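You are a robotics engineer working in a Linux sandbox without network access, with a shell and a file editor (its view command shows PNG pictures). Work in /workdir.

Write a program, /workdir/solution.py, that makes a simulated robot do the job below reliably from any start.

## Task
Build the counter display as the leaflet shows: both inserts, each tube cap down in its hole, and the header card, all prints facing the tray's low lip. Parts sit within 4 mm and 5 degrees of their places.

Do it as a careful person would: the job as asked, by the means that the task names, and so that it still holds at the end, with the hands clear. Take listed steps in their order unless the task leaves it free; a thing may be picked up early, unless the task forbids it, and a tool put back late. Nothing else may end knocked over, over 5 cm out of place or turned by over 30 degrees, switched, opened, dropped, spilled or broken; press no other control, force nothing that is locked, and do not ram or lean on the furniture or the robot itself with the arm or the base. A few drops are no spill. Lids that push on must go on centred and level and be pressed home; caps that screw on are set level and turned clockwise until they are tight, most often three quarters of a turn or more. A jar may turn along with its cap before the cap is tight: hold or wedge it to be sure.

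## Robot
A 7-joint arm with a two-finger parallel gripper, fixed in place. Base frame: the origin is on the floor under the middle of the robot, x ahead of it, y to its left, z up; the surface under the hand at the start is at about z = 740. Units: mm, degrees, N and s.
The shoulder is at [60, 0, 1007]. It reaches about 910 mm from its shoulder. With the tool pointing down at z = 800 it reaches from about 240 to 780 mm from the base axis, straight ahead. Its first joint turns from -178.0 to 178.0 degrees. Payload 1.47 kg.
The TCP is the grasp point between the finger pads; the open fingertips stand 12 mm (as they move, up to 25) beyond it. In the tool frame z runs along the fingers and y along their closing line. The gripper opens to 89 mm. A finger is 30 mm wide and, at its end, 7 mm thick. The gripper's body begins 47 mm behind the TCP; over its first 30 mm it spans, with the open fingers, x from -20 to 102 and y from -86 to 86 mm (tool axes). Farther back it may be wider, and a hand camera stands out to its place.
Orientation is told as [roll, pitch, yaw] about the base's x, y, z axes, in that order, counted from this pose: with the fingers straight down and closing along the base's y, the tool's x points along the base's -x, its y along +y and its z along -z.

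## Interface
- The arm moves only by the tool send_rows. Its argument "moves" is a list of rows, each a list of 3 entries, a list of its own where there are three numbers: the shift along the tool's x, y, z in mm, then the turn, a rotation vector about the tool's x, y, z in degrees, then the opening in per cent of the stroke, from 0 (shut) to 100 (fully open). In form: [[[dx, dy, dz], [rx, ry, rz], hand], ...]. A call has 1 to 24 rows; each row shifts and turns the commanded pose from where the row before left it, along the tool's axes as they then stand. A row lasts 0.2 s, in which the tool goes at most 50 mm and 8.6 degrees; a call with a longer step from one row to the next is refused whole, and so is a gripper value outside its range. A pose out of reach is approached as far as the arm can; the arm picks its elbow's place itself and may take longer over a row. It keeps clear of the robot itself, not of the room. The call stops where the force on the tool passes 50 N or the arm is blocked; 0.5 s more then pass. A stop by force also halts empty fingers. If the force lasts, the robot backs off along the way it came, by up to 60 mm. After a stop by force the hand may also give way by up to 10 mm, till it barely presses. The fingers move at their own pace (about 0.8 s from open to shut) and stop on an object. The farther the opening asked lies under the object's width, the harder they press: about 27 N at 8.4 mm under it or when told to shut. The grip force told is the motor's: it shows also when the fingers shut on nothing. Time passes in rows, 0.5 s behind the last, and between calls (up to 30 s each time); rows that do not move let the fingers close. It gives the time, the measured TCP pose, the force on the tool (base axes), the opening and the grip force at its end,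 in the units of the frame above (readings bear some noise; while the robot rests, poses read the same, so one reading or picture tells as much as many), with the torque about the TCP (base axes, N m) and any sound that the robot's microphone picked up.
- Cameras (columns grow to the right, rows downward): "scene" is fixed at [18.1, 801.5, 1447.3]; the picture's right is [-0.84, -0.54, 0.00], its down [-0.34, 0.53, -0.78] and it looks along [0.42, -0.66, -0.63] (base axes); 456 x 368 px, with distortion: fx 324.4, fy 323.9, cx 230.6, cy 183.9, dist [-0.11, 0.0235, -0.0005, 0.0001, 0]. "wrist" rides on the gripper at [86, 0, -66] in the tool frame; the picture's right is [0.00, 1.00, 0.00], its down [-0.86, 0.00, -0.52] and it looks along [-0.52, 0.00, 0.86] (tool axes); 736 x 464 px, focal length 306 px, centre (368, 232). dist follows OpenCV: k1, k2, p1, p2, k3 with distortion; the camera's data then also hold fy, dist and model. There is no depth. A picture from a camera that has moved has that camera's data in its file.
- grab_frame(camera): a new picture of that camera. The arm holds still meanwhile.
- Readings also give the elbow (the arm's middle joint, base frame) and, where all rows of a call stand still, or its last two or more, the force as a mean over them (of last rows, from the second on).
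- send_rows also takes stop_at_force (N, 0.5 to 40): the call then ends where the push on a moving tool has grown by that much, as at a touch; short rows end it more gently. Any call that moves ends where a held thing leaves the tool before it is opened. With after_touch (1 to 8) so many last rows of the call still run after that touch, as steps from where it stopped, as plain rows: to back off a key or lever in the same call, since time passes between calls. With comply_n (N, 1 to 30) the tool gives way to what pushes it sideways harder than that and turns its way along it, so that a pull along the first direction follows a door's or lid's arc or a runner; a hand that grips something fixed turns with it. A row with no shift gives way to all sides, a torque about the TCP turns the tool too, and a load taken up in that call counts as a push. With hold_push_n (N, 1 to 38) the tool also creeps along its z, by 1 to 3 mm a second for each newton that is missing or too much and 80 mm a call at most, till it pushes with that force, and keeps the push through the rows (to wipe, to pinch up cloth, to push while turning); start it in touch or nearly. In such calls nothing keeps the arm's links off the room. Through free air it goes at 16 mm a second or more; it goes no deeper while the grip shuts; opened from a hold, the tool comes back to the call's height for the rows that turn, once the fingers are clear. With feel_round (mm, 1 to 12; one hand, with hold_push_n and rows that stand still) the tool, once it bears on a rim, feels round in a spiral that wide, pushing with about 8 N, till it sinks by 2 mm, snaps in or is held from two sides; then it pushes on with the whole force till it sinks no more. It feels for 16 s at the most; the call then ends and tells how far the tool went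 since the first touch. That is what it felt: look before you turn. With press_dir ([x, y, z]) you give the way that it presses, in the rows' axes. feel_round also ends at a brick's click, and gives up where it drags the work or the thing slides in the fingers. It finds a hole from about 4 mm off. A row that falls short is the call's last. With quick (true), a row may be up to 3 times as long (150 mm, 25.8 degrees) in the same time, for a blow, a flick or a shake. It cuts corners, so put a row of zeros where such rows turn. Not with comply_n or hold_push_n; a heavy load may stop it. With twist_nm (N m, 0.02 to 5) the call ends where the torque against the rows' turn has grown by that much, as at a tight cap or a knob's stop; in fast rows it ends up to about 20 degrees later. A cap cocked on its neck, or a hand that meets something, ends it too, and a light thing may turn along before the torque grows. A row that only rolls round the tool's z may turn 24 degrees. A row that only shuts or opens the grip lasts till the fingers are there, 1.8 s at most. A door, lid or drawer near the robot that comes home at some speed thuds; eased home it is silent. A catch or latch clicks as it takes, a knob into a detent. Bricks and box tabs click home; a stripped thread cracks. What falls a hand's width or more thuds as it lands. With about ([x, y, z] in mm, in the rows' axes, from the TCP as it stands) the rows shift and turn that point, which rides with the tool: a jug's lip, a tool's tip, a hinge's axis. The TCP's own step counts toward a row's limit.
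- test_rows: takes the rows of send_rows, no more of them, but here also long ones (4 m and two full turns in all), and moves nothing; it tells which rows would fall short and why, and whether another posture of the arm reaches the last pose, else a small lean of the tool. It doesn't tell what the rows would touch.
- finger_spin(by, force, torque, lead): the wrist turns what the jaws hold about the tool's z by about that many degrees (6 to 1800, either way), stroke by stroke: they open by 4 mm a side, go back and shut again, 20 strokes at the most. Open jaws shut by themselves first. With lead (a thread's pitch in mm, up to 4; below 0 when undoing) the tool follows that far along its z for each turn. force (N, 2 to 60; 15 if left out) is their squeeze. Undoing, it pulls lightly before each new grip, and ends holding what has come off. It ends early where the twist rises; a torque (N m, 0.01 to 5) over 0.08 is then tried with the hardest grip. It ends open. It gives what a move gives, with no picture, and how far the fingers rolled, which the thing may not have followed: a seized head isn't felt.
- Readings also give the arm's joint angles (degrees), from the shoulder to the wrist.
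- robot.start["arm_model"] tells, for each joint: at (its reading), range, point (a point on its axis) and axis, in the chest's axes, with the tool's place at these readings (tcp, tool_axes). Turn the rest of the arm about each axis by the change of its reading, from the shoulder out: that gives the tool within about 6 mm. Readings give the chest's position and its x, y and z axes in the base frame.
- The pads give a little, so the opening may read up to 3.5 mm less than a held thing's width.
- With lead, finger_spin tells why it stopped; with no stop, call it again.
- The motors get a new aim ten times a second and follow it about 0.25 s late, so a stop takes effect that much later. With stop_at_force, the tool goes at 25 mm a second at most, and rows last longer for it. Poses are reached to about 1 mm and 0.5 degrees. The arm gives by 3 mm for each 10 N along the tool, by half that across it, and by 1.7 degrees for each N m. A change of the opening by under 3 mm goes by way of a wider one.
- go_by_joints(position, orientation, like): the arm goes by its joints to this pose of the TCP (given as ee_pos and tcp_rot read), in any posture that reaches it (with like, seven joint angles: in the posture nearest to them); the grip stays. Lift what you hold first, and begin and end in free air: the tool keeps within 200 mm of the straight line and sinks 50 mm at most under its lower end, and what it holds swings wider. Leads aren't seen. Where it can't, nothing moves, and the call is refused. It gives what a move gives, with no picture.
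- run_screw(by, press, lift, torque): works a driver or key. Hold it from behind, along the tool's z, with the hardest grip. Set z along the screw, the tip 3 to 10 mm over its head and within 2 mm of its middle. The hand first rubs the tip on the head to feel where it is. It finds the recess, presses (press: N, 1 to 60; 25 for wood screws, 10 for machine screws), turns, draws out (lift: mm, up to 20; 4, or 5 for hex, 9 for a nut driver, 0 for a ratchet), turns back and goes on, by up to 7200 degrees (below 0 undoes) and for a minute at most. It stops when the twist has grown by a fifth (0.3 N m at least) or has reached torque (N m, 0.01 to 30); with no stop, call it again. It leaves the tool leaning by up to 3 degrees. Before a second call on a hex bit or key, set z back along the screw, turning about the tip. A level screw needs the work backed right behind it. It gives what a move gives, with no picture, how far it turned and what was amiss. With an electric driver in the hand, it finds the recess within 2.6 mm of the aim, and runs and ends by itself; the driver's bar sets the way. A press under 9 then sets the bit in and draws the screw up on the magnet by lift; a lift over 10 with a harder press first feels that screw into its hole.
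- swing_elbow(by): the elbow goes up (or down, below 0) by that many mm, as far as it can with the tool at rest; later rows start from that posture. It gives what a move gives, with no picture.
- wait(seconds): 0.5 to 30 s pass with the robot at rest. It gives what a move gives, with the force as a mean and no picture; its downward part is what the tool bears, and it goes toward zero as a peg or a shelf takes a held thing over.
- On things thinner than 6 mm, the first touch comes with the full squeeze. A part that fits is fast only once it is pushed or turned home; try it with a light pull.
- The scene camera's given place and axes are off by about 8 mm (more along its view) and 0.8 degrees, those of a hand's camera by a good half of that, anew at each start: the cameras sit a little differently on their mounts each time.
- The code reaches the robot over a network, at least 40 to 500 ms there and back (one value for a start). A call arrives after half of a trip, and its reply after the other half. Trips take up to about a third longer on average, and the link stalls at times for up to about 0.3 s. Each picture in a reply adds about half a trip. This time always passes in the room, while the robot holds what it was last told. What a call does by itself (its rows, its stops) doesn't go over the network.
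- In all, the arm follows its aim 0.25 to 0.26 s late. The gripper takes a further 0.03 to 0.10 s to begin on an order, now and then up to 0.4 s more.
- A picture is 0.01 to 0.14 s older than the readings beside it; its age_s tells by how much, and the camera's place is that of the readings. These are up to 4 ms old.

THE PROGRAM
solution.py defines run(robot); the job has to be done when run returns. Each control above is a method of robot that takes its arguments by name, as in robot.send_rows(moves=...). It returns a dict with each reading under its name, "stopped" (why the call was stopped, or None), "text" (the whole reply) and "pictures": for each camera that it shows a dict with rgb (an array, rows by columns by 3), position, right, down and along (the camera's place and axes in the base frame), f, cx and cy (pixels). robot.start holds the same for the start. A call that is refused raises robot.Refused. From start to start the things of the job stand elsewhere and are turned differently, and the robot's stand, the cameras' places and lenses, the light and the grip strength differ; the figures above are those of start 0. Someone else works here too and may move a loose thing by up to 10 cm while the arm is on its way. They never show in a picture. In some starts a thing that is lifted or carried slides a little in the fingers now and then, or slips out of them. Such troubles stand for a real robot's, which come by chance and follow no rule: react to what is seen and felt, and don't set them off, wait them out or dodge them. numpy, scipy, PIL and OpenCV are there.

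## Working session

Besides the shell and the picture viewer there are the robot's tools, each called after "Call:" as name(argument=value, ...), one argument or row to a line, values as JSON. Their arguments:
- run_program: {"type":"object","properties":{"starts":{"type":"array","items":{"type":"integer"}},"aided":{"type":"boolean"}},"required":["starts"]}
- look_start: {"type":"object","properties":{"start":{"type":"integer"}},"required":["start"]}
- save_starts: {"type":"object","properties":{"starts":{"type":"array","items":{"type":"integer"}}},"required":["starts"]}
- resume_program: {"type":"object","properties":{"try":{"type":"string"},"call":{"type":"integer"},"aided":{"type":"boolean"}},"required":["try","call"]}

Start 0 reads:
time_s: 0.0
ee_pos: [391.0, -25.9, 1064.9]
tcp_rot: [0.0, 0.0, 0.0]
wrist_force: [1.0, 0.9, -1.1]
torque: [0.01, 0.0, 0.04]
width: 88.6
grip_force: 0.1
joint angles: [71.2, -53.8, -46.8, 124.6, -36.4, 96.9, -146.0]
elbow: [28.2, -218.7, 1205.8]
chest position: [0.1, 0.1, 1006.9]
chest axes: [[1.0, 0.0004, 0.0], [-0.0004, 1.0, 0.0], [0.0, 0.0, 1.0]]
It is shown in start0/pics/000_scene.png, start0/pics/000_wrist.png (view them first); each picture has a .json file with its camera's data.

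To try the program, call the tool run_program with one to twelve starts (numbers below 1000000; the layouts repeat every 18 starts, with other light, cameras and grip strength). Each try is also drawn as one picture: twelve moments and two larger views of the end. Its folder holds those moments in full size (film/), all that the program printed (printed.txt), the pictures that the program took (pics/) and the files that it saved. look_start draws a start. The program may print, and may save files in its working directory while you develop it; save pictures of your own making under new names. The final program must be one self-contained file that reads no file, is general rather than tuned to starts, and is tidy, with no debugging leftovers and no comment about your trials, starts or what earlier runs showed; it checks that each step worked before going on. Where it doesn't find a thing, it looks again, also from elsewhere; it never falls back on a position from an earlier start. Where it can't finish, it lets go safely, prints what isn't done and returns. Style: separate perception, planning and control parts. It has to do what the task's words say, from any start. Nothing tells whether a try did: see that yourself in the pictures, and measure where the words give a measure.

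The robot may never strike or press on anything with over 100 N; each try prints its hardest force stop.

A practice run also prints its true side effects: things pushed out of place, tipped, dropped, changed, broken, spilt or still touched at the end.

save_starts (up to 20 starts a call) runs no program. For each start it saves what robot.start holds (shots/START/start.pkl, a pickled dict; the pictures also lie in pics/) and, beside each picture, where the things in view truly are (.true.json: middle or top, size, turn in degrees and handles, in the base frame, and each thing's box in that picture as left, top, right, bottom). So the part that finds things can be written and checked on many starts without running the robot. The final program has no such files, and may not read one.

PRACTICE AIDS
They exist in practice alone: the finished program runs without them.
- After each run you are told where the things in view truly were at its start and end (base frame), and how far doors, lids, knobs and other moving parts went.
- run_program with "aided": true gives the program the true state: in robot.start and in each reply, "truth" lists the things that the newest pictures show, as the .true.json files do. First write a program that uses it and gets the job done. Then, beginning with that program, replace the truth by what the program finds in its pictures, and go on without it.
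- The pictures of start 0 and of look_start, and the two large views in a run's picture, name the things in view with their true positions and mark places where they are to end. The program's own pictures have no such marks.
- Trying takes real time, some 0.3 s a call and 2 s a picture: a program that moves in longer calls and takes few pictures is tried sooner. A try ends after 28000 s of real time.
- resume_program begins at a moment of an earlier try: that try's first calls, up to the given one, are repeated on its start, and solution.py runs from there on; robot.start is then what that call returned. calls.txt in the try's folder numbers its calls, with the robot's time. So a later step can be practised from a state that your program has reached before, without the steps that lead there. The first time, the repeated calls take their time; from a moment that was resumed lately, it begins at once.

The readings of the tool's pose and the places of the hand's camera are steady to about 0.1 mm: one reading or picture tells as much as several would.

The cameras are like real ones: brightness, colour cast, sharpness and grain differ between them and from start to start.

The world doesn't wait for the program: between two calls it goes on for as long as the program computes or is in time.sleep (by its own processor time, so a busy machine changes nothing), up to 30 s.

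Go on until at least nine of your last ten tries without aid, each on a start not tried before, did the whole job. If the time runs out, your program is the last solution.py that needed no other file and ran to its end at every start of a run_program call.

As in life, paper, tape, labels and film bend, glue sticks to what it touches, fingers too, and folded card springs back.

```bash
cd /workdir; ls -laR . | head -50; cat start0/pics/*.json; nproc; free -g
```

```text
.:
total 16
drwxr-xr-x  4 agent agent 4096 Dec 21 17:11 .
drwxr-xr-x 22 root  root  4096 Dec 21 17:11 ..
drwxr-xr-x  2 agent agent 4096 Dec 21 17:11 pics
drwxr-xr-x  3 agent agent 4096 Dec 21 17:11 start0

./pics:
total 8
drwxr-xr-x 2 agent agent 4096 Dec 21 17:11 .
drwxr-xr-x 4 agent agent 4096 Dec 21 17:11 ..

./start0:
total 12
drwxr-xr-x 3 agent agent 4096 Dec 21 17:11 .
drwxr-xr-x 4 agent agent 4096 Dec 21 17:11 ..
drwxr-xr-x 2 agent agent 4096 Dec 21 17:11 pics

./start0/pics:
total 752
drwxr-xr-x 2 agent agent   4096 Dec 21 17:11 .
drwxr-xr-x 3 agent agent   4096 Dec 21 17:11 ..
-rw-r--r-- 1 agent agent    272 Jan  1  1970 000_scene.json
-rw-r--r-- 1 agent agent 277335 Jan  1  1970 000_scene.png
-rw-r--r-- 1 agent agent    195 Jan  1  1970 000_wrist.json
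-rw-r--r-- 1 agent agent 471985 Jan  1  1970 000_wrist.png
{"position": [18.1, 801.5, 1447.3], "right": [-0.843, -0.5379, 0.0], "down": [-0.3365, 0.5273, -0.7802], "along": [0.4197, -0.6577, -0.6256], "f": 324.4, "cx": 230.6, "cy": 183.9, "fy": 323.9, "dist": [-0.11, 0.0235, -0.0005, 0.0001, 0], "model": "radial", "age_s": 0.039}{"position": [304.2, -25.8, 1131.3], "right": [0.0004, 1.0, -0.0003], "down": [0.8558, -0.0002, 0.5174], "along": [0.5174, -0.0005, -0.8558], "f": 305.7, "cx": 368.0, "cy": 232.0, "age_s": 0.021}2
               total        used        free      shared  buff/cache   available
Mem:               3           0           3           0           0           3
Swap:              0           0           0
```

View /workdir/start0/pics/000_scene.png

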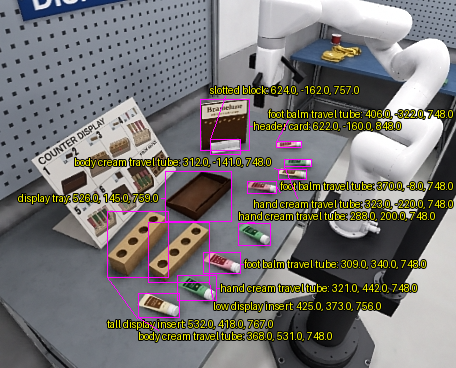

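View /workdir/start0/pics/000_wrist.png

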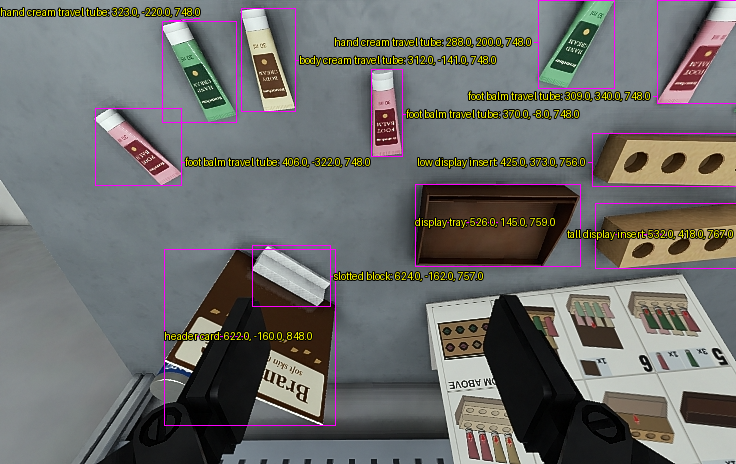

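Call:
save_starts(
  starts=[0,1,2,3,4,5,6,7,8,9,10,11,12,13,14,15,16,17],
)

```text
shots/0: start.pkl, pics/000_scene.true.json, pics/000_wrist.true.json
shots/1: start.pkl, pics/000_scene.true.json, pics/000_wrist.true.json
shots/2: start.pkl, pics/000_scene.true.json, pics/000_wrist.true.json
shots/3: start.pkl, pics/000_scene.true.json, pics/000_wrist.true.json
shots/4: start.pkl, pics/000_scene.true.json, pics/000_wrist.true.json
shots/5: start.pkl, pics/000_scene.true.json, pics/000_wrist.true.json
shots/6: start.pkl, pics/000_scene.true.json, pics/000_wrist.true.json
shots/7: start.pkl, pics/000_scene.true.json, pics/000_wrist.true.json
shots/8: start.pkl, pics/000_scene.true.json, pics/000_wrist.true.json
shots/9: start.pkl, pics/000_scene.true.json, pics/000_wrist.true.json
shots/10: start.pkl, pics/000_scene.true.json, pics/000_wrist.true.json
shots/11: start.pkl, pics/000_scene.true.json, pics/000_wrist.true.json
shots/12: start.pkl, pics/000_scene.true.json, pics/000_wrist.true.json
shots/13: start.pkl, pics/000_scene.true.json, pics/000_wrist.true.json
shots/14: start.pkl, pics/000_scene.true.json, pics/000_wrist.true.json
shots/15: start.pkl, pics/000_scene.true.json, pics/000_wrist.true.json
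shots/16: start.pkl, pics/000_scene.true.json, pics/000_wrist.true.json
shots/17: start.pkl, pics/000_scene.true.json, pics/000_wrist.true.json
```

Call:
look_start(
  start=1,
)

```text
time_s: 0.0
ee_pos: [301.8, 318.4, 1050.9]
tcp_rot: [0.0, 0.0, 0.0]
wrist_force: [-1.0, -0.2, -0.1]
torque: [0.01, -0.01, 0.02]
width: 88.8
grip_force: 0.0
joint angles: [51.8, -15.4, 0.9, 119.1, 0.2, 76.3, -127.5]
elbow: [43.5, -22.9, 1303.4]
chest position: [0.1, 0.1, 1007.1]
chest axes: [[1.0, 0.0004, 0.0], [-0.0004, 1.0, 0.0], [0.0, 0.0, 1.0]]
pictures: runs/002_start1/pics/000_scene.png, runs/002_start1/pics/000_wrist.png
```

```bash
cd /workdir; ls -R shots/0 runs; cat shots/0/pics/000_scene.true.json; echo; cat shots/0/pics/000_wrist.true.json; python3 -c "
import pickle,pprint
d=pickle.load(open('shots/0/start.pkl','rb'))
for k,v in d.items():
    if k!='pictures': print(k, v)
    else:
        for c,p in v.items(): print(c,{a:(b if a!='rgb' else b.shape) for a,b in p.items()})
"; python3 -V; python3 -c "import cv2,scipy,numpy; print(cv2.__version__,scipy.__version__,numpy.__version__)"; pip list 2>/dev/null
```

```text
runs:
002_start1

runs/002_start1:
pics

runs/002_start1/pics:
000_scene.json
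000_scene.png
000_wrist.json
000_wrist.png

shots/0:
pics
start.pkl

shots/0/pics:
000_scene.json
000_scene.png
000_scene.true.json
000_wrist.json
000_wrist.png
000_wrist.true.json
{"time_s": 0.0, "things": [{"name": "display tray", "centre": [526.0, 145.0, 759.0], "size": [198.0, 127.0, 38.0], "yaw": 89.0, "tilt": 0, "foot_top_z": [740.0, 778.0], "box": [165, 171, 231, 221]}, {"name": "tall display insert", "centre": [532.0, 418.0, 767.0], "size": [189.0, 55.0, 54.0], "yaw": 97.0, "tilt": 0, "foot_top_z": [740.0, 794.0], "box": [107, 211, 168, 277]}, {"name": "low display insert", "centre": [425.0, 373.0, 756.0], "size": [189.0, 55.0, 32.0], "yaw": -92.0, "tilt": 0, "foot_top_z": [740.0, 772.0], "box": [148, 222, 209, 282]}, {"name": "header card", "centre": [622.0, -160.0, 848.0], "size": [189.0, 3.0, 200.0], "yaw": -130.0, "tilt": 2, "foot_top_z": [748.0, 948.0], "box": [200, 99, 249, 150]}, {"name": "body cream travel tube", "centre": [368.0, 531.0, 748.0], "size": [38.0, 25.0, 100.0], "yaw": -82.0, "tilt": 98, "foot_top_z": [729.0, 767.0], "box": [138, 293, 179, 317]}, {"name": "body cream travel tube", "centre": [312.0, -141.0, 748.0], "size": [38.0, 25.0, 100.0], "yaw": -85.0, "tilt": 98, "foot_top_z": [729.0, 767.0], "box": [278, 169, 306, 179]}, {"name": "foot balm travel tube", "centre": [309.0, 340.0, 748.0], "size": [38.0, 25.0, 100.0], "yaw": -90.0, "tilt": 98, "foot_top_z": [729.0, 767.0], "box": [203, 252, 240, 273]}, {"name": "foot balm travel tube", "centre": [406.0, -322.0, 748.0], "size": [38.0, 25.0, 100.0], "yaw": -64.0, "tilt": 98, "foot_top_z": [729.0, 767.0], "box": [276, 141, 301, 147]}, {"name": "foot balm travel tube", "centre": [370.0, -8.0, 748.0], "size": [38.0, 25.0, 100.0], "yaw": -85.0, "tilt": 98, "foot_top_z": [729.0, 767.0], "box": [247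, 181, 276, 193]}, {"name": "hand cream travel tube", "centre": [321.0, 442.0, 748.0], "size": [38.0, 25.0, 100.0], "yaw": -92.0, "tilt": 98, "foot_top_z": [729.0, 767.0], "box": [177, 275, 216, 300]}, {"name": "hand cream travel tube", "centre": [323.0, -220.0, 748.0], "size": [38.0, 25.0, 100.0], "yaw": -78.0, "tilt": 98, "foot_top_z": [729.0, 767.0], "box": [284, 159, 311, 166]}, {"name": "hand cream travel tube", "centre": [288.0, 200.0, 748.0], "size": [38.0, 25.0, 100.0], "yaw": -103.0, "tilt": 98, "foot_top_z": [729.0, 767.0], "box": [238, 223, 270, 245]}, {"name": "slotted block", "centre": [624.0, -162.0, 757.0], "size": [120.0, 70.0, 34.0], "yaw": -130.0, "tilt": 0, "foot_top_z": [740.0, 774.0], "box": [210, 139, 240, 154]}]}
{"time_s": 0.0, "things": [{"name": "display tray", "centre": [526.0, 145.0, 759.0], "size": [198.0, 127.0, 38.0], "yaw": 89.0, "tilt": 0, "foot_top_z": [740.0, 778.0], "box": [415, 184, 580, 266]}, {"name": "tall display insert", "centre": [532.0, 418.0, 767.0], "size": [189.0, 55.0, 54.0], "yaw": 97.0, "tilt": 0, "foot_top_z": [740.0, 794.0], "box": [595, 203, 736, 268]}, {"name": "low display insert", "centre": [425.0, 373.0, 756.0], "size": [189.0, 55.0, 32.0], "yaw": -92.0, "tilt": 0, "foot_top_z": [740.0, 772.0], "box": [592, 133, 736, 186]}, {"name": "header card", "centre": [622.0, -160.0, 848.0], "size": [189.0, 3.0, 200.0], "yaw": -130.0, "tilt": 2, "foot_top_z": [748.0, 948.0], "box": [164, 249, 335, 425]}, {"name": "body cream travel tube", "centre": [368.0, 531.0, 748.0], "size": [38.0, 25.0, 100.0], "yaw": -82.0, "tilt": 98, "foot_top_z": [729.0, 767.0]}, {"name": "body cream travel tube", "centre": [312.0, -141.0, 748.0], "size": [38.0, 25.0, 100.0], "yaw": -85.0, "tilt": 98, "foot_top_z": [729.0, 767.0], "box": [241, 8, 295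, 111]}, {"name": "foot balm travel tube", "centre": [309.0, 340.0, 748.0], "size": [38.0, 25.0, 100.0], "yaw": -90.0, "tilt": 98, "foot_top_z": [729.0, 767.0], "box": [657, 0, 736, 103]}, {"name": "foot balm travel tube", "centre": [406.0, -322.0, 748.0], "size": [38.0, 25.0, 100.0], "yaw": -64.0, "tilt": 98, "foot_top_z": [729.0, 767.0], "box": [95, 108, 181, 185]}, {"name": "foot balm travel tube", "centre": [370.0, -8.0, 748.0], "size": [38.0, 25.0, 100.0], "yaw": -85.0, "tilt": 98, "foot_top_z": [729.0, 767.0], "box": [371, 69, 402, 156]}, {"name": "hand cream travel tube", "centre": [321.0, 442.0, 748.0], "size": [38.0, 25.0, 100.0], "yaw": -92.0, "tilt": 98, "foot_top_z": [729.0, 767.0]}, {"name": "hand cream travel tube", "centre": [323.0, -220.0, 748.0], "size": [38.0, 25.0, 100.0], "yaw": -78.0, "tilt": 98, "foot_top_z": [729.0, 767.0], "box": [162, 21, 236, 122]}, {"name": "hand cream travel tube", "centre": [288.0, 200.0, 748.0], "size": [38.0, 25.0, 100.0], "yaw": -103.0, "tilt": 98, "foot_top_z": [729.0, 767.0], "box": [538, 0, 614, 88]}, {"name": "slotted block", "centre": [624.0, -162.0, 757.0], "size": [120.0, 70.0, 34.0], "yaw": -130.0, "tilt": 0, "foot_top_z": [740.0, 774.0], "box": [252, 245, 330, 306]}]}stopped None
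text time_s: 0.0
ee_pos: [391.0, -25.9, 1064.9]
tcp_rot: [0.0, 0.0, 0.0]
wrist_force: [1.0, 0.9, -1.1]
torque: [0.01, 0.0, 0.04]
width: 88.6
grip_force: 0.1
joint angles: [71.2, -53.8, -46.8, 124.6, -36.4, 96.9, -146.0]
elbow: [28.2, -218.7, 1205.8]
chest position: [0.1, 0.1, 1006.9]
chest axes: [[1.0, 0.0004, 0.0], [-0.0004, 1.0, 0.0], [0.0, 0.0, 1.0]]
time_s 0.0
ee_pos [391.0, -25.9, 1064.9]
tcp_rot [0.0, 0.0, 0.0]
wrist_force [1.0, 0.9, -1.1]
torque [0.01, 0.0, 0.04]
width 88.6
grip_force 0.1
joint angles [71.2, -53.8, -46.8, 124.6, -36.4, 96.9, -146.0]
elbow [28.2, -218.7, 1205.8]
chest position [0.1, 0.1, 1006.9]
chest axes [[1.0, 0.0004, 0.0], [-0.0004, 1.0, 0.0], [0.0, 0.0, 1.0]]
scene {'position': array([  18.1,  801.5, 1447.3]), 'right': array([-0.843 , -0.5379,  0.    ]), 'down': array([-0.3365,  0.5273, -0.7802]), 'along': array([ 0.4197, -0.6577, -0.6256]), 'f': 324.4, 'cx': 230.6, 'cy': 183.9, 'fy': 323.9, 'dist': array([-1.10e-01,  2.35e-02, -5.00e-04,  1.00e-04,  0.00e+00]), 'model': 'radial', 'age_s': 0.039, 'rgb': (368, 456, 3)}
wrist {'position': array([ 304.2,  -25.8, 1131.3]), 'right': array([ 4.e-04,  1.e+00, -3.e-04]), 'down': array([ 8.558e-01, -2.000e-04,  5.174e-01]), 'along': array([ 5.174e-01, -5.000e-04, -8.558e-01]), 'f': 305.7, 'cx': 368.0, 'cy': 232.0, 'age_s': 0.021, 'rgb': (464, 736, 3)}
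arm_model {'at': [71.18, -53.84, -46.81, 124.61, -36.37, 96.86, -146.03], 'range': [[-175.0, 175.0], [-116.0, 118.0], [-175.0, 175.0], [-3.0, 181.0], [-175.0, 175.0], [-95.0, 178.0], [-175.0, 175.0]], 'point': [[60.0, 0.0, 0.0], [60.0, 0.0, 0.0], [-16.3, -223.9, 172.9], [26.8, -216.2, 201.9], [328.2, -68.3, 304.8], [328.2, -68.3, 304.8], [391.2, -25.9, 207.8]], 'axis': [[0.0, 0.0, 1.0], [-0.9465, 0.3226, 0.0], [-0.2605, -0.7642, 0.5901], [-0.5089, 0.6281, 0.5887], [0.8232, 0.5551, 0.1195], [-0.5591, 0.8291, -0.0001], [0.0001, 0.0, -1.0]], 'slides': [False, False, False, False, False, False, False], 'tcp': [391.2, -25.9, 58.0], 'tool_axes': [[-1.0, -0.0004, -0.0001], [-0.0004, 1.0, 0.0], [0.0001, 0.0, -1.0]]}
Python 3.13.15
4.12.0 1.16.1 2.3.5
```

View /workdir/runs/002_start1/pics/000_scene.png

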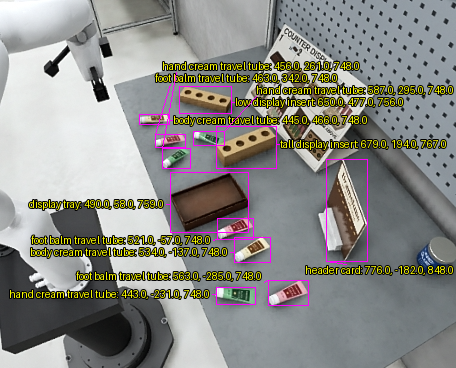

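View /workdir/runs/002_start1/pics/000_wrist.png

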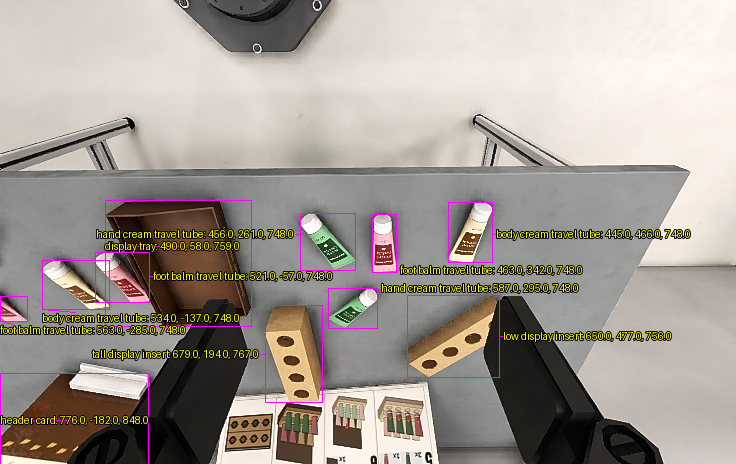

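```bash
cd /workdir; mkdir -p dev view; cat > dev/sheet.py <<'E'
import cv2, numpy as np, json
for part in range(3):
    ims=[cv2.resize(cv2.imread(f'shots/{i}/pics/000_scene.png'),None,fx=1.4,fy=1.4,interpolation=cv2.INTER_CUBIC) for i in range(part*6,part*6+6)]
    cv2.imwrite(f'view/scene{part}.png',np.vstack([np.hstack(ims[:3]),np.hstack(ims[3:])]))
    ims=[cv2.imread(f'shots/{i}/pics/000_wrist.png') for i in range(part*6,part*6+6)]
    cv2.imwrite(f'view/wrist{part}.png',np.vstack([np.hstack(ims[:2]),np.hstack(ims[2:4]),np.hstack(ims[4:])]))
import pickle
for i in range(18):
    d=pickle.load(open(f'shots/{i}/start.pkl','rb'))
    print('START',i,d['ee_pos'],d['tcp_rot'],d['joint angles'],d['chest position'], d['pictures']['scene']['position'], d['pictures']['wrist']['f'], d['pictures']['wrist'].get('dist'))
    T={}
    for c in ('scene','wrist'):
        for t in json.load(open(f'shots/{i}/pics/000_{c}.true.json'))['things']:
            T[(t['name'],tuple(t['centre']))]=t
    for k in sorted(T):
        t=T[k]; print('   ',t['name'],t['centre'],t['size'],t['yaw'],t['tilt'])
E
python3 dev/sheet.py
```

```text
START 0 [391.0, -25.9, 1064.9] [0.0, 0.0, 0.0] [71.2, -53.8, -46.8, 124.6, -36.4, 96.9, -146.0] [0.1, 0.1, 1006.9] [  18.1  801.5 1447.3] 305.7 None
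    body cream travel tube [312.0, -141.0, 748.0] [38.0, 25.0, 100.0] -85.0 98
    body cream travel tube [368.0, 531.0, 748.0] [38.0, 25.0, 100.0] -82.0 98
    display tray [526.0, 145.0, 759.0] [198.0, 127.0, 38.0] 89.0 0
    foot balm travel tube [309.0, 340.0, 748.0] [38.0, 25.0, 100.0] -90.0 98
    foot balm travel tube [370.0, -8.0, 748.0] [38.0, 25.0, 100.0] -85.0 98
    foot balm travel tube [406.0, -322.0, 748.0] [38.0, 25.0, 100.0] -64.0 98
    hand cream travel tube [288.0, 200.0, 748.0] [38.0, 25.0, 100.0] -103.0 98
    hand cream travel tube [321.0, 442.0, 748.0] [38.0, 25.0, 100.0] -92.0 98
    hand cream travel tube [323.0, -220.0, 748.0] [38.0, 25.0, 100.0] -78.0 98
    header card [622.0, -160.0, 848.0] [189.0, 3.0, 200.0] -130.0 2
    low display insert [425.0, 373.0, 756.0] [189.0, 55.0, 32.0] -92.0 0
    slotted block [624.0, -162.0, 757.0] [120.0, 70.0, 34.0] -130.0 0
    tall display insert [532.0, 418.0, 767.0] [189.0, 55.0, 54.0] 97.0 0
START 1 [301.8, 318.4, 1050.9] [0.0, 0.0, 0.0] [51.8, -15.4, 0.9, 119.1, 0.2, 76.3, -127.5] [0.1, 0.1, 1007.1] [ 309.7 -481.7 1617.2] 305.7 None
    body cream travel tube [445.0, 466.0, 748.0] [38.0, 25.0, 100.0] -97.0 98
    body cream travel tube [534.0, -137.0, 748.0] [38.0, 25.0, 100.0] -81.0 98
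    display tray [490.0, 58.0, 759.0] [198.0, 127.0, 38.0] -180.0 0
    foot balm travel tube [463.0, 342.0, 748.0] [38.0, 25.0, 100.0] -87.0 98
    foot balm travel tube [521.0, -57.0, 748.0] [38.0, 25.0, 100.0] -85.0 98
    foot balm travel tube [563.0, -285.0, 748.0] [38.0, 25.0, 100.0] -90.0 98
    hand cream travel tube [443.0, -231.0, 748.0] [38.0, 25.0, 100.0] -119.0 98
    hand cream travel tube [456.0, 261.0, 748.0] [38.0, 25.0, 100.0] -63.0 98
    hand cream travel tube [587.0, 295.0, 748.0] [38.0, 25.0, 100.0] -128.0 98
    header card [776.0, -182.0, 848.0] [189.0, 3.0, 200.0] -109.0 2
    low display insert [650.0, 477.0, 756.0] [189.0, 55.0, 32.0] -45.0 0
    tall display insert [679.0, 194.0, 767.0] [189.0, 55.0, 54.0] -177.0 0
START 2 [362.2, 148.8, 1104.7] [0.0, 0.0, 0.0] [68.7, -32.6, -30.0, 119.2, -15.6, 89.7, -137.1] [-0.1, 0.1, 1006.9] [ 111.5 -453.  1601.1] 305.7 None
    body cream travel tube [434.0, -193.0, 748.0] [38.0, 25.0, 100.0] -97.0 98
    body cream travel tube [543.0, 479.0, 748.0] [38.0, 25.0, 100.0] -89.0 98
    display tray [635.0, 79.0, 759.0] [198.0, 127.0, 38.0] 100.0 0
    foot balm travel tube [437.0, 269.0, 748.0] [38.0, 25.0, 100.0] -92.0 98
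    foot balm travel tube [440.0, -358.0, 748.0] [38.0, 25.0, 100.0] -120.0 98
    foot balm travel tube [441.0, -76.0, 748.0] [38.0, 25.0, 100.0] -103.0 98
    hand cream travel tube [458.0, 150.0, 748.0] [38.0, 25.0, 100.0] -60.0 98
    hand cream travel tube [464.0, 331.0, 748.0] [38.0, 25.0, 100.0] -91.0 98
    hand cream travel tube [482.0, -265.0, 748.0] [38.0, 25.0, 100.0] -97.0 98
    header card [594.0, -248.0, 848.0] [189.0, 3.0, 200.0] -99.0 2
    low display insert [606.0, 310.0, 756.0] [189.0, 55.0, 32.0] -74.0 0
    tall display insert [730.0, 349.0, 767.0] [189.0, 55.0, 54.0] 101.0 0
START 3 [142.6, 409.6, 1036.0] [0.0, 0.0, 0.0] [77.9, -11.8, 0.6, 118.1, 0.1, 73.7, -101.5] [0.0, 0.0, 1007.0] [ 253.5 -312.7 1654.9] 305.7 None
    body cream travel tube [446.0, 608.0, 748.0] [38.0, 25.0, 100.0] -98.0 98
    body cream travel tube [496.0, -30.0, 748.0] [38.0, 25.0, 100.0] -84.0 98
    display tray [622.0, 218.0, 759.0] [198.0, 127.0, 38.0] -79.0 0
    foot balm travel tube [431.0, 430.0, 748.0] [38.0, 25.0, 100.0] -105.0 98
    foot balm travel tube [472.0, -212.0, 748.0] [38.0, 25.0, 100.0] -100.0 98
    foot balm travel tube [500.0, 48.0, 748.0] [38.0, 25.0, 100.0] -103.0 98
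    hand cream travel tube [429.0, 507.0, 748.0] [38.0, 25.0, 100.0] -76.0 98
    hand cream travel tube [434.0, 312.0, 748.0] [38.0, 25.0, 100.0] -61.0 98
    hand cream travel tube [442.0, -111.0, 748.0] [38.0, 25.0, 100.0] -72.0 98
    header card [753.0, -16.0, 848.0] [189.0, 3.0, 200.0] -101.0 2
    low display insert [572.0, 551.0, 756.0] [189.0, 55.0, 32.0] 73.0 0
    tall display insert [712.0, 468.0, 767.0] [189.0, 55.0, 54.0] -69.0 0
START 4 [195.1, 377.9, 1109.3] [0.0, 0.0, 0.0] [70.2, -14.4, 0.1, 108.6, 0.0, 85.8, -109.7] [0.0, -0.0, 1006.9] [ 266.2 -402.  1657.4] 305.7 None
    body cream travel tube [353.0, 565.0, 748.0] [38.0, 25.0, 100.0] -103.0 98
    body cream travel tube [484.0, -3.0, 748.0] [38.0, 25.0, 100.0] -77.0 98
    display tray [552.0, 208.0, 759.0] [198.0, 127.0, 38.0] 101.0 0
    foot balm travel tube [334.0, 58.0, 748.0] [38.0, 25.0, 100.0] -100.0 98
    foot balm travel tube [378.0, 375.0, 748.0] [38.0, 25.0, 100.0] -94.0 98
    foot balm travel tube [431.0, -253.0, 748.0] [38.0, 25.0, 100.0] -79.0 98
    hand cream travel tube [349.0, 228.0, 748.0] [38.0, 25.0, 100.0] -74.0 98
    hand cream travel tube [362.0, 470.0, 748.0] [38.0, 25.0, 100.0] -94.0 98
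    hand cream travel tube [444.0, -94.0, 748.0] [38.0, 25.0, 100.0] -115.0 98
    header card [614.0, -45.0, 848.0] [189.0, 3.0, 200.0] -85.0 2
    low display insert [485.0, 445.0, 756.0] [189.0, 55.0, 32.0] -91.0 0
    tall display insert [565.0, 435.0, 767.0] [189.0, 55.0, 54.0] -92.0 0
START 5 [447.7, -116.5, 1050.9] [0.0, 0.0, 0.0] [-43.4, -15.9, 23.2, 118.1, 6.4, 76.6, 157.5] [-0.1, -0.1, 1007.0] [ -81.5  767.4 1481.4] 305.7 None
    body cream travel tube [366.0, -88.0, 748.0] [38.0, 25.0, 100.0] -85.0 98
    body cream travel tube [369.0, 535.0, 748.0] [38.0, 25.0, 100.0] -96.0 98
    display tray [498.0, 141.0, 759.0] [198.0, 127.0, 38.0] -28.0 0
    foot balm travel tube [361.0, -9.0, 748.0] [38.0, 25.0, 100.0] -95.0 98
    foot balm travel tube [363.0, 383.0, 748.0] [38.0, 25.0, 100.0] -87.0 98
    foot balm travel tube [427.0, -285.0, 748.0] [38.0, 25.0, 100.0] -108.0 98
    hand cream travel tube [338.0, 295.0, 748.0] [38.0, 25.0, 100.0] -110.0 98
    hand cream travel tube [345.0, 464.0, 748.0] [38.0, 25.0, 100.0] -104.0 98
    hand cream travel tube [352.0, -198.0, 748.0] [38.0, 25.0, 100.0] -92.0 98
    header card [494.0, -116.0, 848.0] [189.0, 3.0, 200.0] -90.0 2
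    low display insert [476.0, 383.0, 756.0] [189.0, 55.0, 32.0] -96.0 0
    slotted block [497.0, -116.0, 757.0] [120.0, 70.0, 34.0] -90.0 0
    tall display insert [578.0, 474.0, 767.0] [189.0, 55.0, 54.0] -84.0 0
START 6 [391.0, 25.9, 1078.1] [0.0, 0.0, 0.0] [74.8, -48.7, -44.5, 123.0, -31.9, 95.2, -141.4] [0.0, 0.1, 1007.0] [  31.3 1029.3 1775.2] 305.7 None
    body cream travel tube [346.0, -87.0, 748.0] [38.0, 25.0, 100.0] -99.0 98
    body cream travel tube [432.0, 573.0, 748.0] [38.0, 25.0, 100.0] -88.0 98
    display tray [559.0, 149.0, 759.0] [198.0, 127.0, 38.0] -112.0 0
    foot balm travel tube [318.0, 378.0, 748.0] [38.0, 25.0, 100.0] -97.0 98
    foot balm travel tube [326.0, 96.0, 748.0] [38.0, 25.0, 100.0] -121.0 98
    foot balm travel tube [348.0, -266.0, 748.0] [38.0, 25.0, 100.0] -90.0 98
    hand cream travel tube [317.0, 218.0, 748.0] [38.0, 25.0, 100.0] -105.0 98
    hand cream travel tube [322.0, 469.0, 748.0] [38.0, 25.0, 100.0] -77.0 98
    hand cream travel tube [359.0, -182.0, 748.0] [38.0, 25.0, 100.0] -92.0 98
    header card [464.0, -135.0, 848.0] [189.0, 3.0, 200.0] -90.0 2
    low display insert [464.0, 401.0, 756.0] [189.0, 55.0, 32.0] -105.0 0
    slotted block [467.0, -135.0, 757.0] [120.0, 70.0, 34.0] -90.0 0
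    tall display insert [601.0, 387.0, 767.0] [189.0, 55.0, 54.0] 115.0 0
START 7 [378.8, 338.9, 1105.0] [0.0, 0.0, 0.0] [46.1, -2.1, 0.6, 96.6, 0.0, 85.4, -133.3] [0.1, 0.0, 1007.0] [ -132.8 -1086.8  1920.4] 305.7 None
    body cream travel tube [405.0, 515.0, 748.0] [38.0, 25.0, 100.0] -86.0 98
    body cream travel tube [434.0, -144.0, 748.0] [38.0, 25.0, 100.0] -82.0 98
    display tray [526.0, 82.0, 759.0] [198.0, 127.0, 38.0] 164.0 0
    foot balm travel tube [404.0, -64.0, 748.0] [38.0, 25.0, 100.0] -96.0 98
    foot balm travel tube [424.0, 338.0, 748.0] [38.0, 25.0, 100.0] -84.0 98
    foot balm travel tube [431.0, -293.0, 748.0] [38.0, 25.0, 100.0] -89.0 98
    hand cream travel tube [412.0, 424.0, 748.0] [38.0, 25.0, 100.0] -87.0 98
    hand cream travel tube [414.0, -231.0, 748.0] [38.0, 25.0, 100.0] -92.0 98
    hand cream travel tube [444.0, 235.0, 748.0] [38.0, 25.0, 100.0] -90.0 98
    header card [716.0, -153.0, 848.0] [189.0, 3.0, 200.0] -91.0 2
    low display insert [554.0, 538.0, 756.0] [189.0, 55.0, 32.0] 98.0 0
    tall display insert [601.0, 305.0, 767.0] [189.0, 55.0, 54.0] -88.0 0
START 8 [234.5, 302.9, 1117.9] [0.0, 0.0, 0.0] [59.6, -23.9, 0.3, 115.4, 0.1, 88.5, -120.1] [0.1, -0.1, 1006.9] [ 182.7  973.2 1835.5] 305.7 None
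    body cream travel tube [554.0, -135.0, 748.0] [38.0, 25.0, 100.0] -97.0 98
    body cream travel tube [571.0, 477.0, 748.0] [38.0, 25.0, 100.0] -106.0 98
    display tray [660.0, 84.0, 759.0] [198.0, 127.0, 38.0] 88.0 0
    foot balm travel tube [504.0, -318.0, 748.0] [38.0, 25.0, 100.0] -116.0 98
    foot balm travel tube [506.0, 339.0, 748.0] [38.0, 25.0, 100.0] -94.0 98
    foot balm travel tube [516.0, 63.0, 748.0] [38.0, 25.0, 100.0] -91.0 98
    hand cream travel tube [508.0, 213.0, 748.0] [38.0, 25.0, 100.0] -118.0 98
    hand cream travel tube [509.0, 400.0, 748.0] [38.0, 25.0, 100.0] -92.0 98
    hand cream travel tube [592.0, -217.0, 748.0] [38.0, 25.0, 100.0] -60.0 98
    header card [717.0, -153.0, 848.0] [189.0, 3.0, 200.0] -83.0 2
    low display insert [650.0, 321.0, 756.0] [189.0, 55.0, 32.0] 99.0 0
    tall display insert [740.0, 408.0, 767.0] [189.0, 55.0, 54.0] 88.0 0
START 9 [164.8, 483.0, 1069.5] [0.0, 0.0, 0.0] [77.6, 3.0, 0.2, 96.6, 0.0, 80.4, -102.3] [0.2, -0.1, 1007.1] [ 208.7 -542.7 1412.9] 305.7 None
    body cream travel tube [400.0, 599.0, 748.0] [38.0, 25.0, 100.0] -97.0 98
    body cream travel tube [424.0, -33.0, 748.0] [38.0, 25.0, 100.0] -78.0 98
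    display tray [516.0, 209.0, 759.0] [198.0, 127.0, 38.0] 21.0 0
    foot balm travel tube [400.0, 425.0, 748.0] [38.0, 25.0, 100.0] -91.0 98
    foot balm travel tube [447.0, 65.0, 748.0] [38.0, 25.0, 100.0] -85.0 98
    foot balm travel tube [461.0, -209.0, 748.0] [38.0, 25.0, 100.0] -100.0 98
    hand cream travel tube [430.0, 348.0, 748.0] [38.0, 25.0, 100.0] -92.0 98
    hand cream travel tube [448.0, 523.0, 748.0] [38.0, 25.0, 100.0] -98.0 98
    hand cream travel tube [472.0, -130.0, 748.0] [38.0, 25.0, 100.0] -89.0 98
    header card [617.0, -57.0, 848.0] [189.0, 3.0, 200.0] -101.0 2
    low display insert [563.0, 567.0, 756.0] [189.0, 55.0, 32.0] -83.0 0
    tall display insert [664.0, 458.0, 767.0] [189.0, 55.0, 54.0] -99.0 0
START 10 [334.8, 406.4, 1042.0] [0.0, 0.0, 0.0] [54.8, 2.1, 1.2, 102.1, 0.0, 75.8, -124.1] [0.0, -0.1, 1007.0] [ 259.4 -614.2 1428.7] 305.7 None
    body cream travel tube [479.0, -91.0, 748.0] [38.0, 25.0, 100.0] -100.0 98
    body cream travel tube [491.0, 563.0, 748.0] [38.0, 25.0, 100.0] -91.0 98
    display tray [614.0, 148.0, 759.0] [198.0, 127.0, 38.0] 176.0 0
    foot balm travel tube [494.0, 372.0, 748.0] [38.0, 25.0, 100.0] -96.0 98
    foot balm travel tube [613.0, -287.0, 748.0] [38.0, 25.0, 100.0] -59.0 98
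    foot balm travel tube [628.0, 1.0, 748.0] [38.0, 25.0, 100.0] -89.0 98
    hand cream travel tube [503.0, 478.0, 748.0] [38.0, 25.0, 100.0] -103.0 98
    hand cream travel tube [533.0, 304.0, 748.0] [38.0, 25.0, 100.0] -97.0 98
    hand cream travel tube [565.0, -201.0, 748.0] [38.0, 25.0, 100.0] -91.0 98
    header card [730.0, -160.0, 848.0] [189.0, 3.0, 200.0] -103.0 2
    low display insert [635.0, 501.0, 756.0] [189.0, 55.0, 32.0] -92.0 0
    tall display insert [745.0, 378.0, 767.0] [189.0, 55.0, 54.0] 93.0 0
START 11 [377.1, 279.4, 1108.3] [0.0, 0.0, 0.1] [40.8, -10.3, 0.5, 104.8, 0.1, 85.5, -138.8] [0.1, -0.1, 1007.2] [ 177.2 -665.8 1930.6] 305.7 None
    body cream travel tube [512.0, -186.0, 748.0] [38.0, 25.0, 100.0] -87.0 98
    body cream travel tube [562.0, 483.0, 748.0] [38.0, 25.0, 100.0] -96.0 98
    display tray [699.0, 79.0, 759.0] [198.0, 127.0, 38.0] 91.0 0
    foot balm travel tube [471.0, 281.0, 748.0] [38.0, 25.0, 100.0] -81.0 98
    foot balm travel tube [510.0, -112.0, 748.0] [38.0, 25.0, 100.0] -78.0 98
    foot balm travel tube [553.0, -349.0, 748.0] [38.0, 25.0, 100.0] -64.0 98
    hand cream travel tube [474.0, 385.0, 748.0] [38.0, 25.0, 100.0] -111.0 98
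    hand cream travel tube [482.0, -260.0, 748.0] [38.0, 25.0, 100.0] -105.0 98
    hand cream travel tube [544.0, 108.0, 748.0] [38.0, 25.0, 100.0] -83.0 98
    header card [631.0, -195.0, 848.0] [189.0, 3.0, 200.0] -97.0 2
    low display insert [588.0, 328.0, 756.0] [189.0, 55.0, 32.0] -94.0 0
    tall display insert [679.0, 330.0, 767.0] [189.0, 55.0, 54.0] -84.0 0
START 12 [398.2, 229.7, 1092.3] [0.0, 0.0, 0.0] [51.7, -13.9, -15.1, 110.4, -3.7, 83.1, -142.5] [0.2, 0.3, 1007.0] [ -79.7 -971.4 1559.8] 305.7 None
    body cream travel tube [429.0, 410.0, 748.0] [38.0, 25.0, 100.0] -95.0 98
    body cream travel tube [476.0, -183.0, 748.0] [38.0, 25.0, 100.0] -73.0 98
    display tray [603.0, 43.0, 759.0] [198.0, 127.0, 38.0] -163.0 0
    foot balm travel tube [429.0, 291.0, 748.0] [38.0, 25.0, 100.0] -88.0 98
    foot balm travel tube [444.0, -82.0, 748.0] [38.0, 25.0, 100.0] -89.0 98
    foot balm travel tube [566.0, -398.0, 748.0] [38.0, 25.0, 100.0] -102.0 98
    hand cream travel tube [459.0, 350.0, 748.0] [38.0, 25.0, 100.0] -92.0 98
    hand cream travel tube [519.0, 183.0, 748.0] [38.0, 25.0, 100.0] -91.0 98
    hand cream travel tube [576.0, -313.0, 748.0] [38.0, 25.0, 100.0] -112.0 98
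    header card [733.0, -268.0, 848.0] [189.0, 3.0, 200.0] -77.0 2
    low display insert [573.0, 337.0, 756.0] [189.0, 55.0, 32.0] -86.0 0
    tall display insert [668.0, 349.0, 767.0] [189.0, 55.0, 54.0] -90.0 0
START 13 [462.5, 14.0, 1016.5] [0.0, 0.0, 0.0] [55.5, -22.0, -46.3, 123.2, -16.5, 73.0, -163.7] [-0.0, 0.2, 1007.2] [  66.3 1094.  1622. ] 305.7 None
    body cream travel tube [514.0, 525.0, 748.0] [38.0, 25.0, 100.0] -88.0 98
    body cream travel tube [517.0, -86.0, 748.0] [38.0, 25.0, 100.0] -102.0 98
    display tray [624.0, 129.0, 759.0] [198.0, 127.0, 38.0] 3.0 0
    foot balm travel tube [510.0, -282.0, 748.0] [38.0, 25.0, 100.0] -66.0 98
    foot balm travel tube [526.0, 372.0, 748.0] [38.0, 25.0, 100.0] -91.0 98
    foot balm travel tube [573.0, 17.0, 748.0] [38.0, 25.0, 100.0] -83.0 98
    hand cream travel tube [511.0, 450.0, 748.0] [38.0, 25.0, 100.0] -83.0 98
    hand cream travel tube [519.0, -180.0, 748.0] [38.0, 25.0, 100.0] -96.0 98
    hand cream travel tube [573.0, 242.0, 748.0] [38.0, 25.0, 100.0] -80.0 98
    header card [697.0, -146.0, 848.0] [189.0, 3.0, 200.0] -129.0 2
    low display insert [635.0, 450.0, 756.0] [189.0, 55.0, 32.0] -94.0 0
    slotted block [699.0, -147.0, 757.0] [120.0, 70.0, 34.0] -129.0 0
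    tall display insert [742.0, 459.0, 767.0] [189.0, 55.0, 54.0] -89.0 0
START 14 [164.2, 348.3, 1097.1] [0.0, 0.0, 0.0] [74.5, -21.9, -0.9, 117.2, -0.3, 84.7, -106.4] [0.1, -0.1, 1006.9] [ 468.6  927.4 1533.1] 305.7 None
    body cream travel tube [439.0, -46.0, 748.0] [38.0, 25.0, 100.0] -91.0 98
    body cream travel tube [491.0, 629.0, 748.0] [38.0, 25.0, 100.0] -103.0 98
    display tray [599.0, 227.0, 759.0] [198.0, 127.0, 38.0] 177.0 0
    foot balm travel tube [432.0, 424.0, 748.0] [38.0, 25.0, 100.0] -93.0 98
    foot balm travel tube [479.0, 83.0, 748.0] [38.0, 25.0, 100.0] -50.0 98
    foot balm travel tube [499.0, -254.0, 748.0] [38.0, 25.0, 100.0] -111.0 98
    hand cream travel tube [387.0, 504.0, 748.0] [38.0, 25.0, 100.0] -106.0 98
    hand cream travel tube [395.0, 225.0, 748.0] [38.0, 25.0, 100.0] -97.0 98
    hand cream travel tube [466.0, -148.0, 748.0] [38.0, 25.0, 100.0] -120.0 98
    header card [633.0, -45.0, 848.0] [189.0, 3.0, 200.0] -91.0 2
    low display insert [544.0, 454.0, 756.0] [189.0, 55.0, 32.0] -94.0 0
    tall display insert [662.0, 442.0, 767.0] [189.0, 55.0, 54.0] -102.0 0
START 15 [484.2, -216.3, 1030.0] [0.0, 0.0, 0.0] [-24.8, -0.5, -2.3, 107.1, 0.0, 73.4, 152.9] [0.0, 0.1, 1007.1] [ 224.3 1018.2 1693.2] 305.7 None
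    body cream travel tube [456.0, 365.0, 748.0] [38.0, 25.0, 100.0] -84.0 98
    body cream travel tube [468.0, -233.0, 748.0] [38.0, 25.0, 100.0] -102.0 98
    display tray [560.0, 5.0, 759.0] [198.0, 127.0, 38.0] -5.0 0
    foot balm travel tube [441.0, 229.0, 748.0] [38.0, 25.0, 100.0] -98.0 98
    foot balm travel tube [585.0, -397.0, 748.0] [38.0, 25.0, 100.0] -100.0 98
    foot balm travel tube [585.0, -107.0, 748.0] [38.0, 25.0, 100.0] -87.0 98
    hand cream travel tube [446.0, -334.0, 748.0] [38.0, 25.0, 100.0] -134.0 98
    hand cream travel tube [446.0, 296.0, 748.0] [38.0, 25.0, 100.0] -97.0 98
    hand cream travel tube [585.0, 170.0, 748.0] [38.0, 25.0, 100.0] -61.0 98
    header card [737.0, -214.0, 848.0] [189.0, 3.0, 200.0] -91.0 2
    low display insert [605.0, 349.0, 756.0] [189.0, 55.0, 32.0] -83.0 0
    slotted block [740.0, -214.0, 757.0] [120.0, 70.0, 34.0] -91.0 0
    tall display insert [742.0, 263.0, 767.0] [189.0, 55.0, 54.0] 81.0 0
START 16 [429.7, -172.2, 1060.3] [0.0, 0.0, 0.0] [-43.5, -14.5, 16.2, 116.1, 4.1, 77.9, 151.4] [0.2, -0.0, 1007.0] [ -34.9  628.8 1400.5] 305.7 None
    body cream travel tube [432.0, -179.0, 748.0] [38.0, 25.0, 100.0] -83.0 98
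    body cream travel tube [440.0, 425.0, 748.0] [38.0, 25.0, 100.0] -66.0 98
    display tray [678.0, -25.0, 759.0] [198.0, 127.0, 38.0] 3.0 0
    foot balm travel tube [432.0, 282.0, 748.0] [38.0, 25.0, 100.0] -86.0 98
    foot balm travel tube [473.0, -45.0, 748.0] [38.0, 25.0, 100.0] -46.0 98
    foot balm travel tube [547.0, -367.0, 748.0] [38.0, 25.0, 100.0] -60.0 98
    hand cream travel tube [460.0, 350.0, 748.0] [38.0, 25.0, 100.0] -92.0 98
    hand cream travel tube [562.0, -163.0, 748.0] [38.0, 25.0, 100.0] -117.0 98
    hand cream travel tube [563.0, 91.0, 748.0] [38.0, 25.0, 100.0] -74.0 98
    header card [684.0, -212.0, 848.0] [189.0, 3.0, 200.0] -73.0 2
    low display insert [573.0, 308.0, 756.0] [189.0, 55.0, 32.0] -83.0 0
    slotted block [687.0, -211.0, 757.0] [120.0, 70.0, 34.0] -73.0 0
    tall display insert [671.0, 322.0, 767.0] [189.0, 55.0, 54.0] -98.0 0
START 17 [434.0, -116.5, 1039.1] [0.0, 0.0, 0.0] [-35.1, -17.6, 15.4, 122.3, 4.8, 74.7, 158.3] [-0.0, -0.0, 1006.9] [  97.6  734.3 1370.5] 305.7 None
    body cream travel tube [437.0, 436.0, 748.0] [38.0, 25.0, 100.0] -83.0 98
    body cream travel tube [456.0, -178.0, 748.0] [38.0, 25.0, 100.0] -95.0 98
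    display tray [532.0, 38.0, 759.0] [198.0, 127.0, 38.0] -10.0 0
    foot balm travel tube [429.0, -104.0, 748.0] [38.0, 25.0, 100.0] -86.0 98
    foot balm travel tube [438.0, -346.0, 748.0] [38.0, 25.0, 100.0] -101.0 98
    foot balm travel tube [553.0, 284.0, 748.0] [38.0, 25.0, 100.0] -87.0 98
    hand cream travel tube [432.0, 318.0, 748.0] [38.0, 25.0, 100.0] -80.0 98
    hand cream travel tube [571.0, -288.0, 748.0] [38.0, 25.0, 100.0] -113.0 98
    hand cream travel tube [572.0, 208.0, 748.0] [38.0, 25.0, 100.0] -87.0 98
    header card [722.0, -269.0, 848.0] [189.0, 3.0, 200.0] -55.0 2
    low display insert [749.0, 72.0, 756.0] [189.0, 55.0, 32.0] 103.0 0
    slotted block [724.0, -267.0, 757.0] [120.0, 70.0, 34.0] -55.0 0
    tall display insert [703.0, 347.0, 767.0] [189.0, 55.0, 54.0] -111.0 0
```

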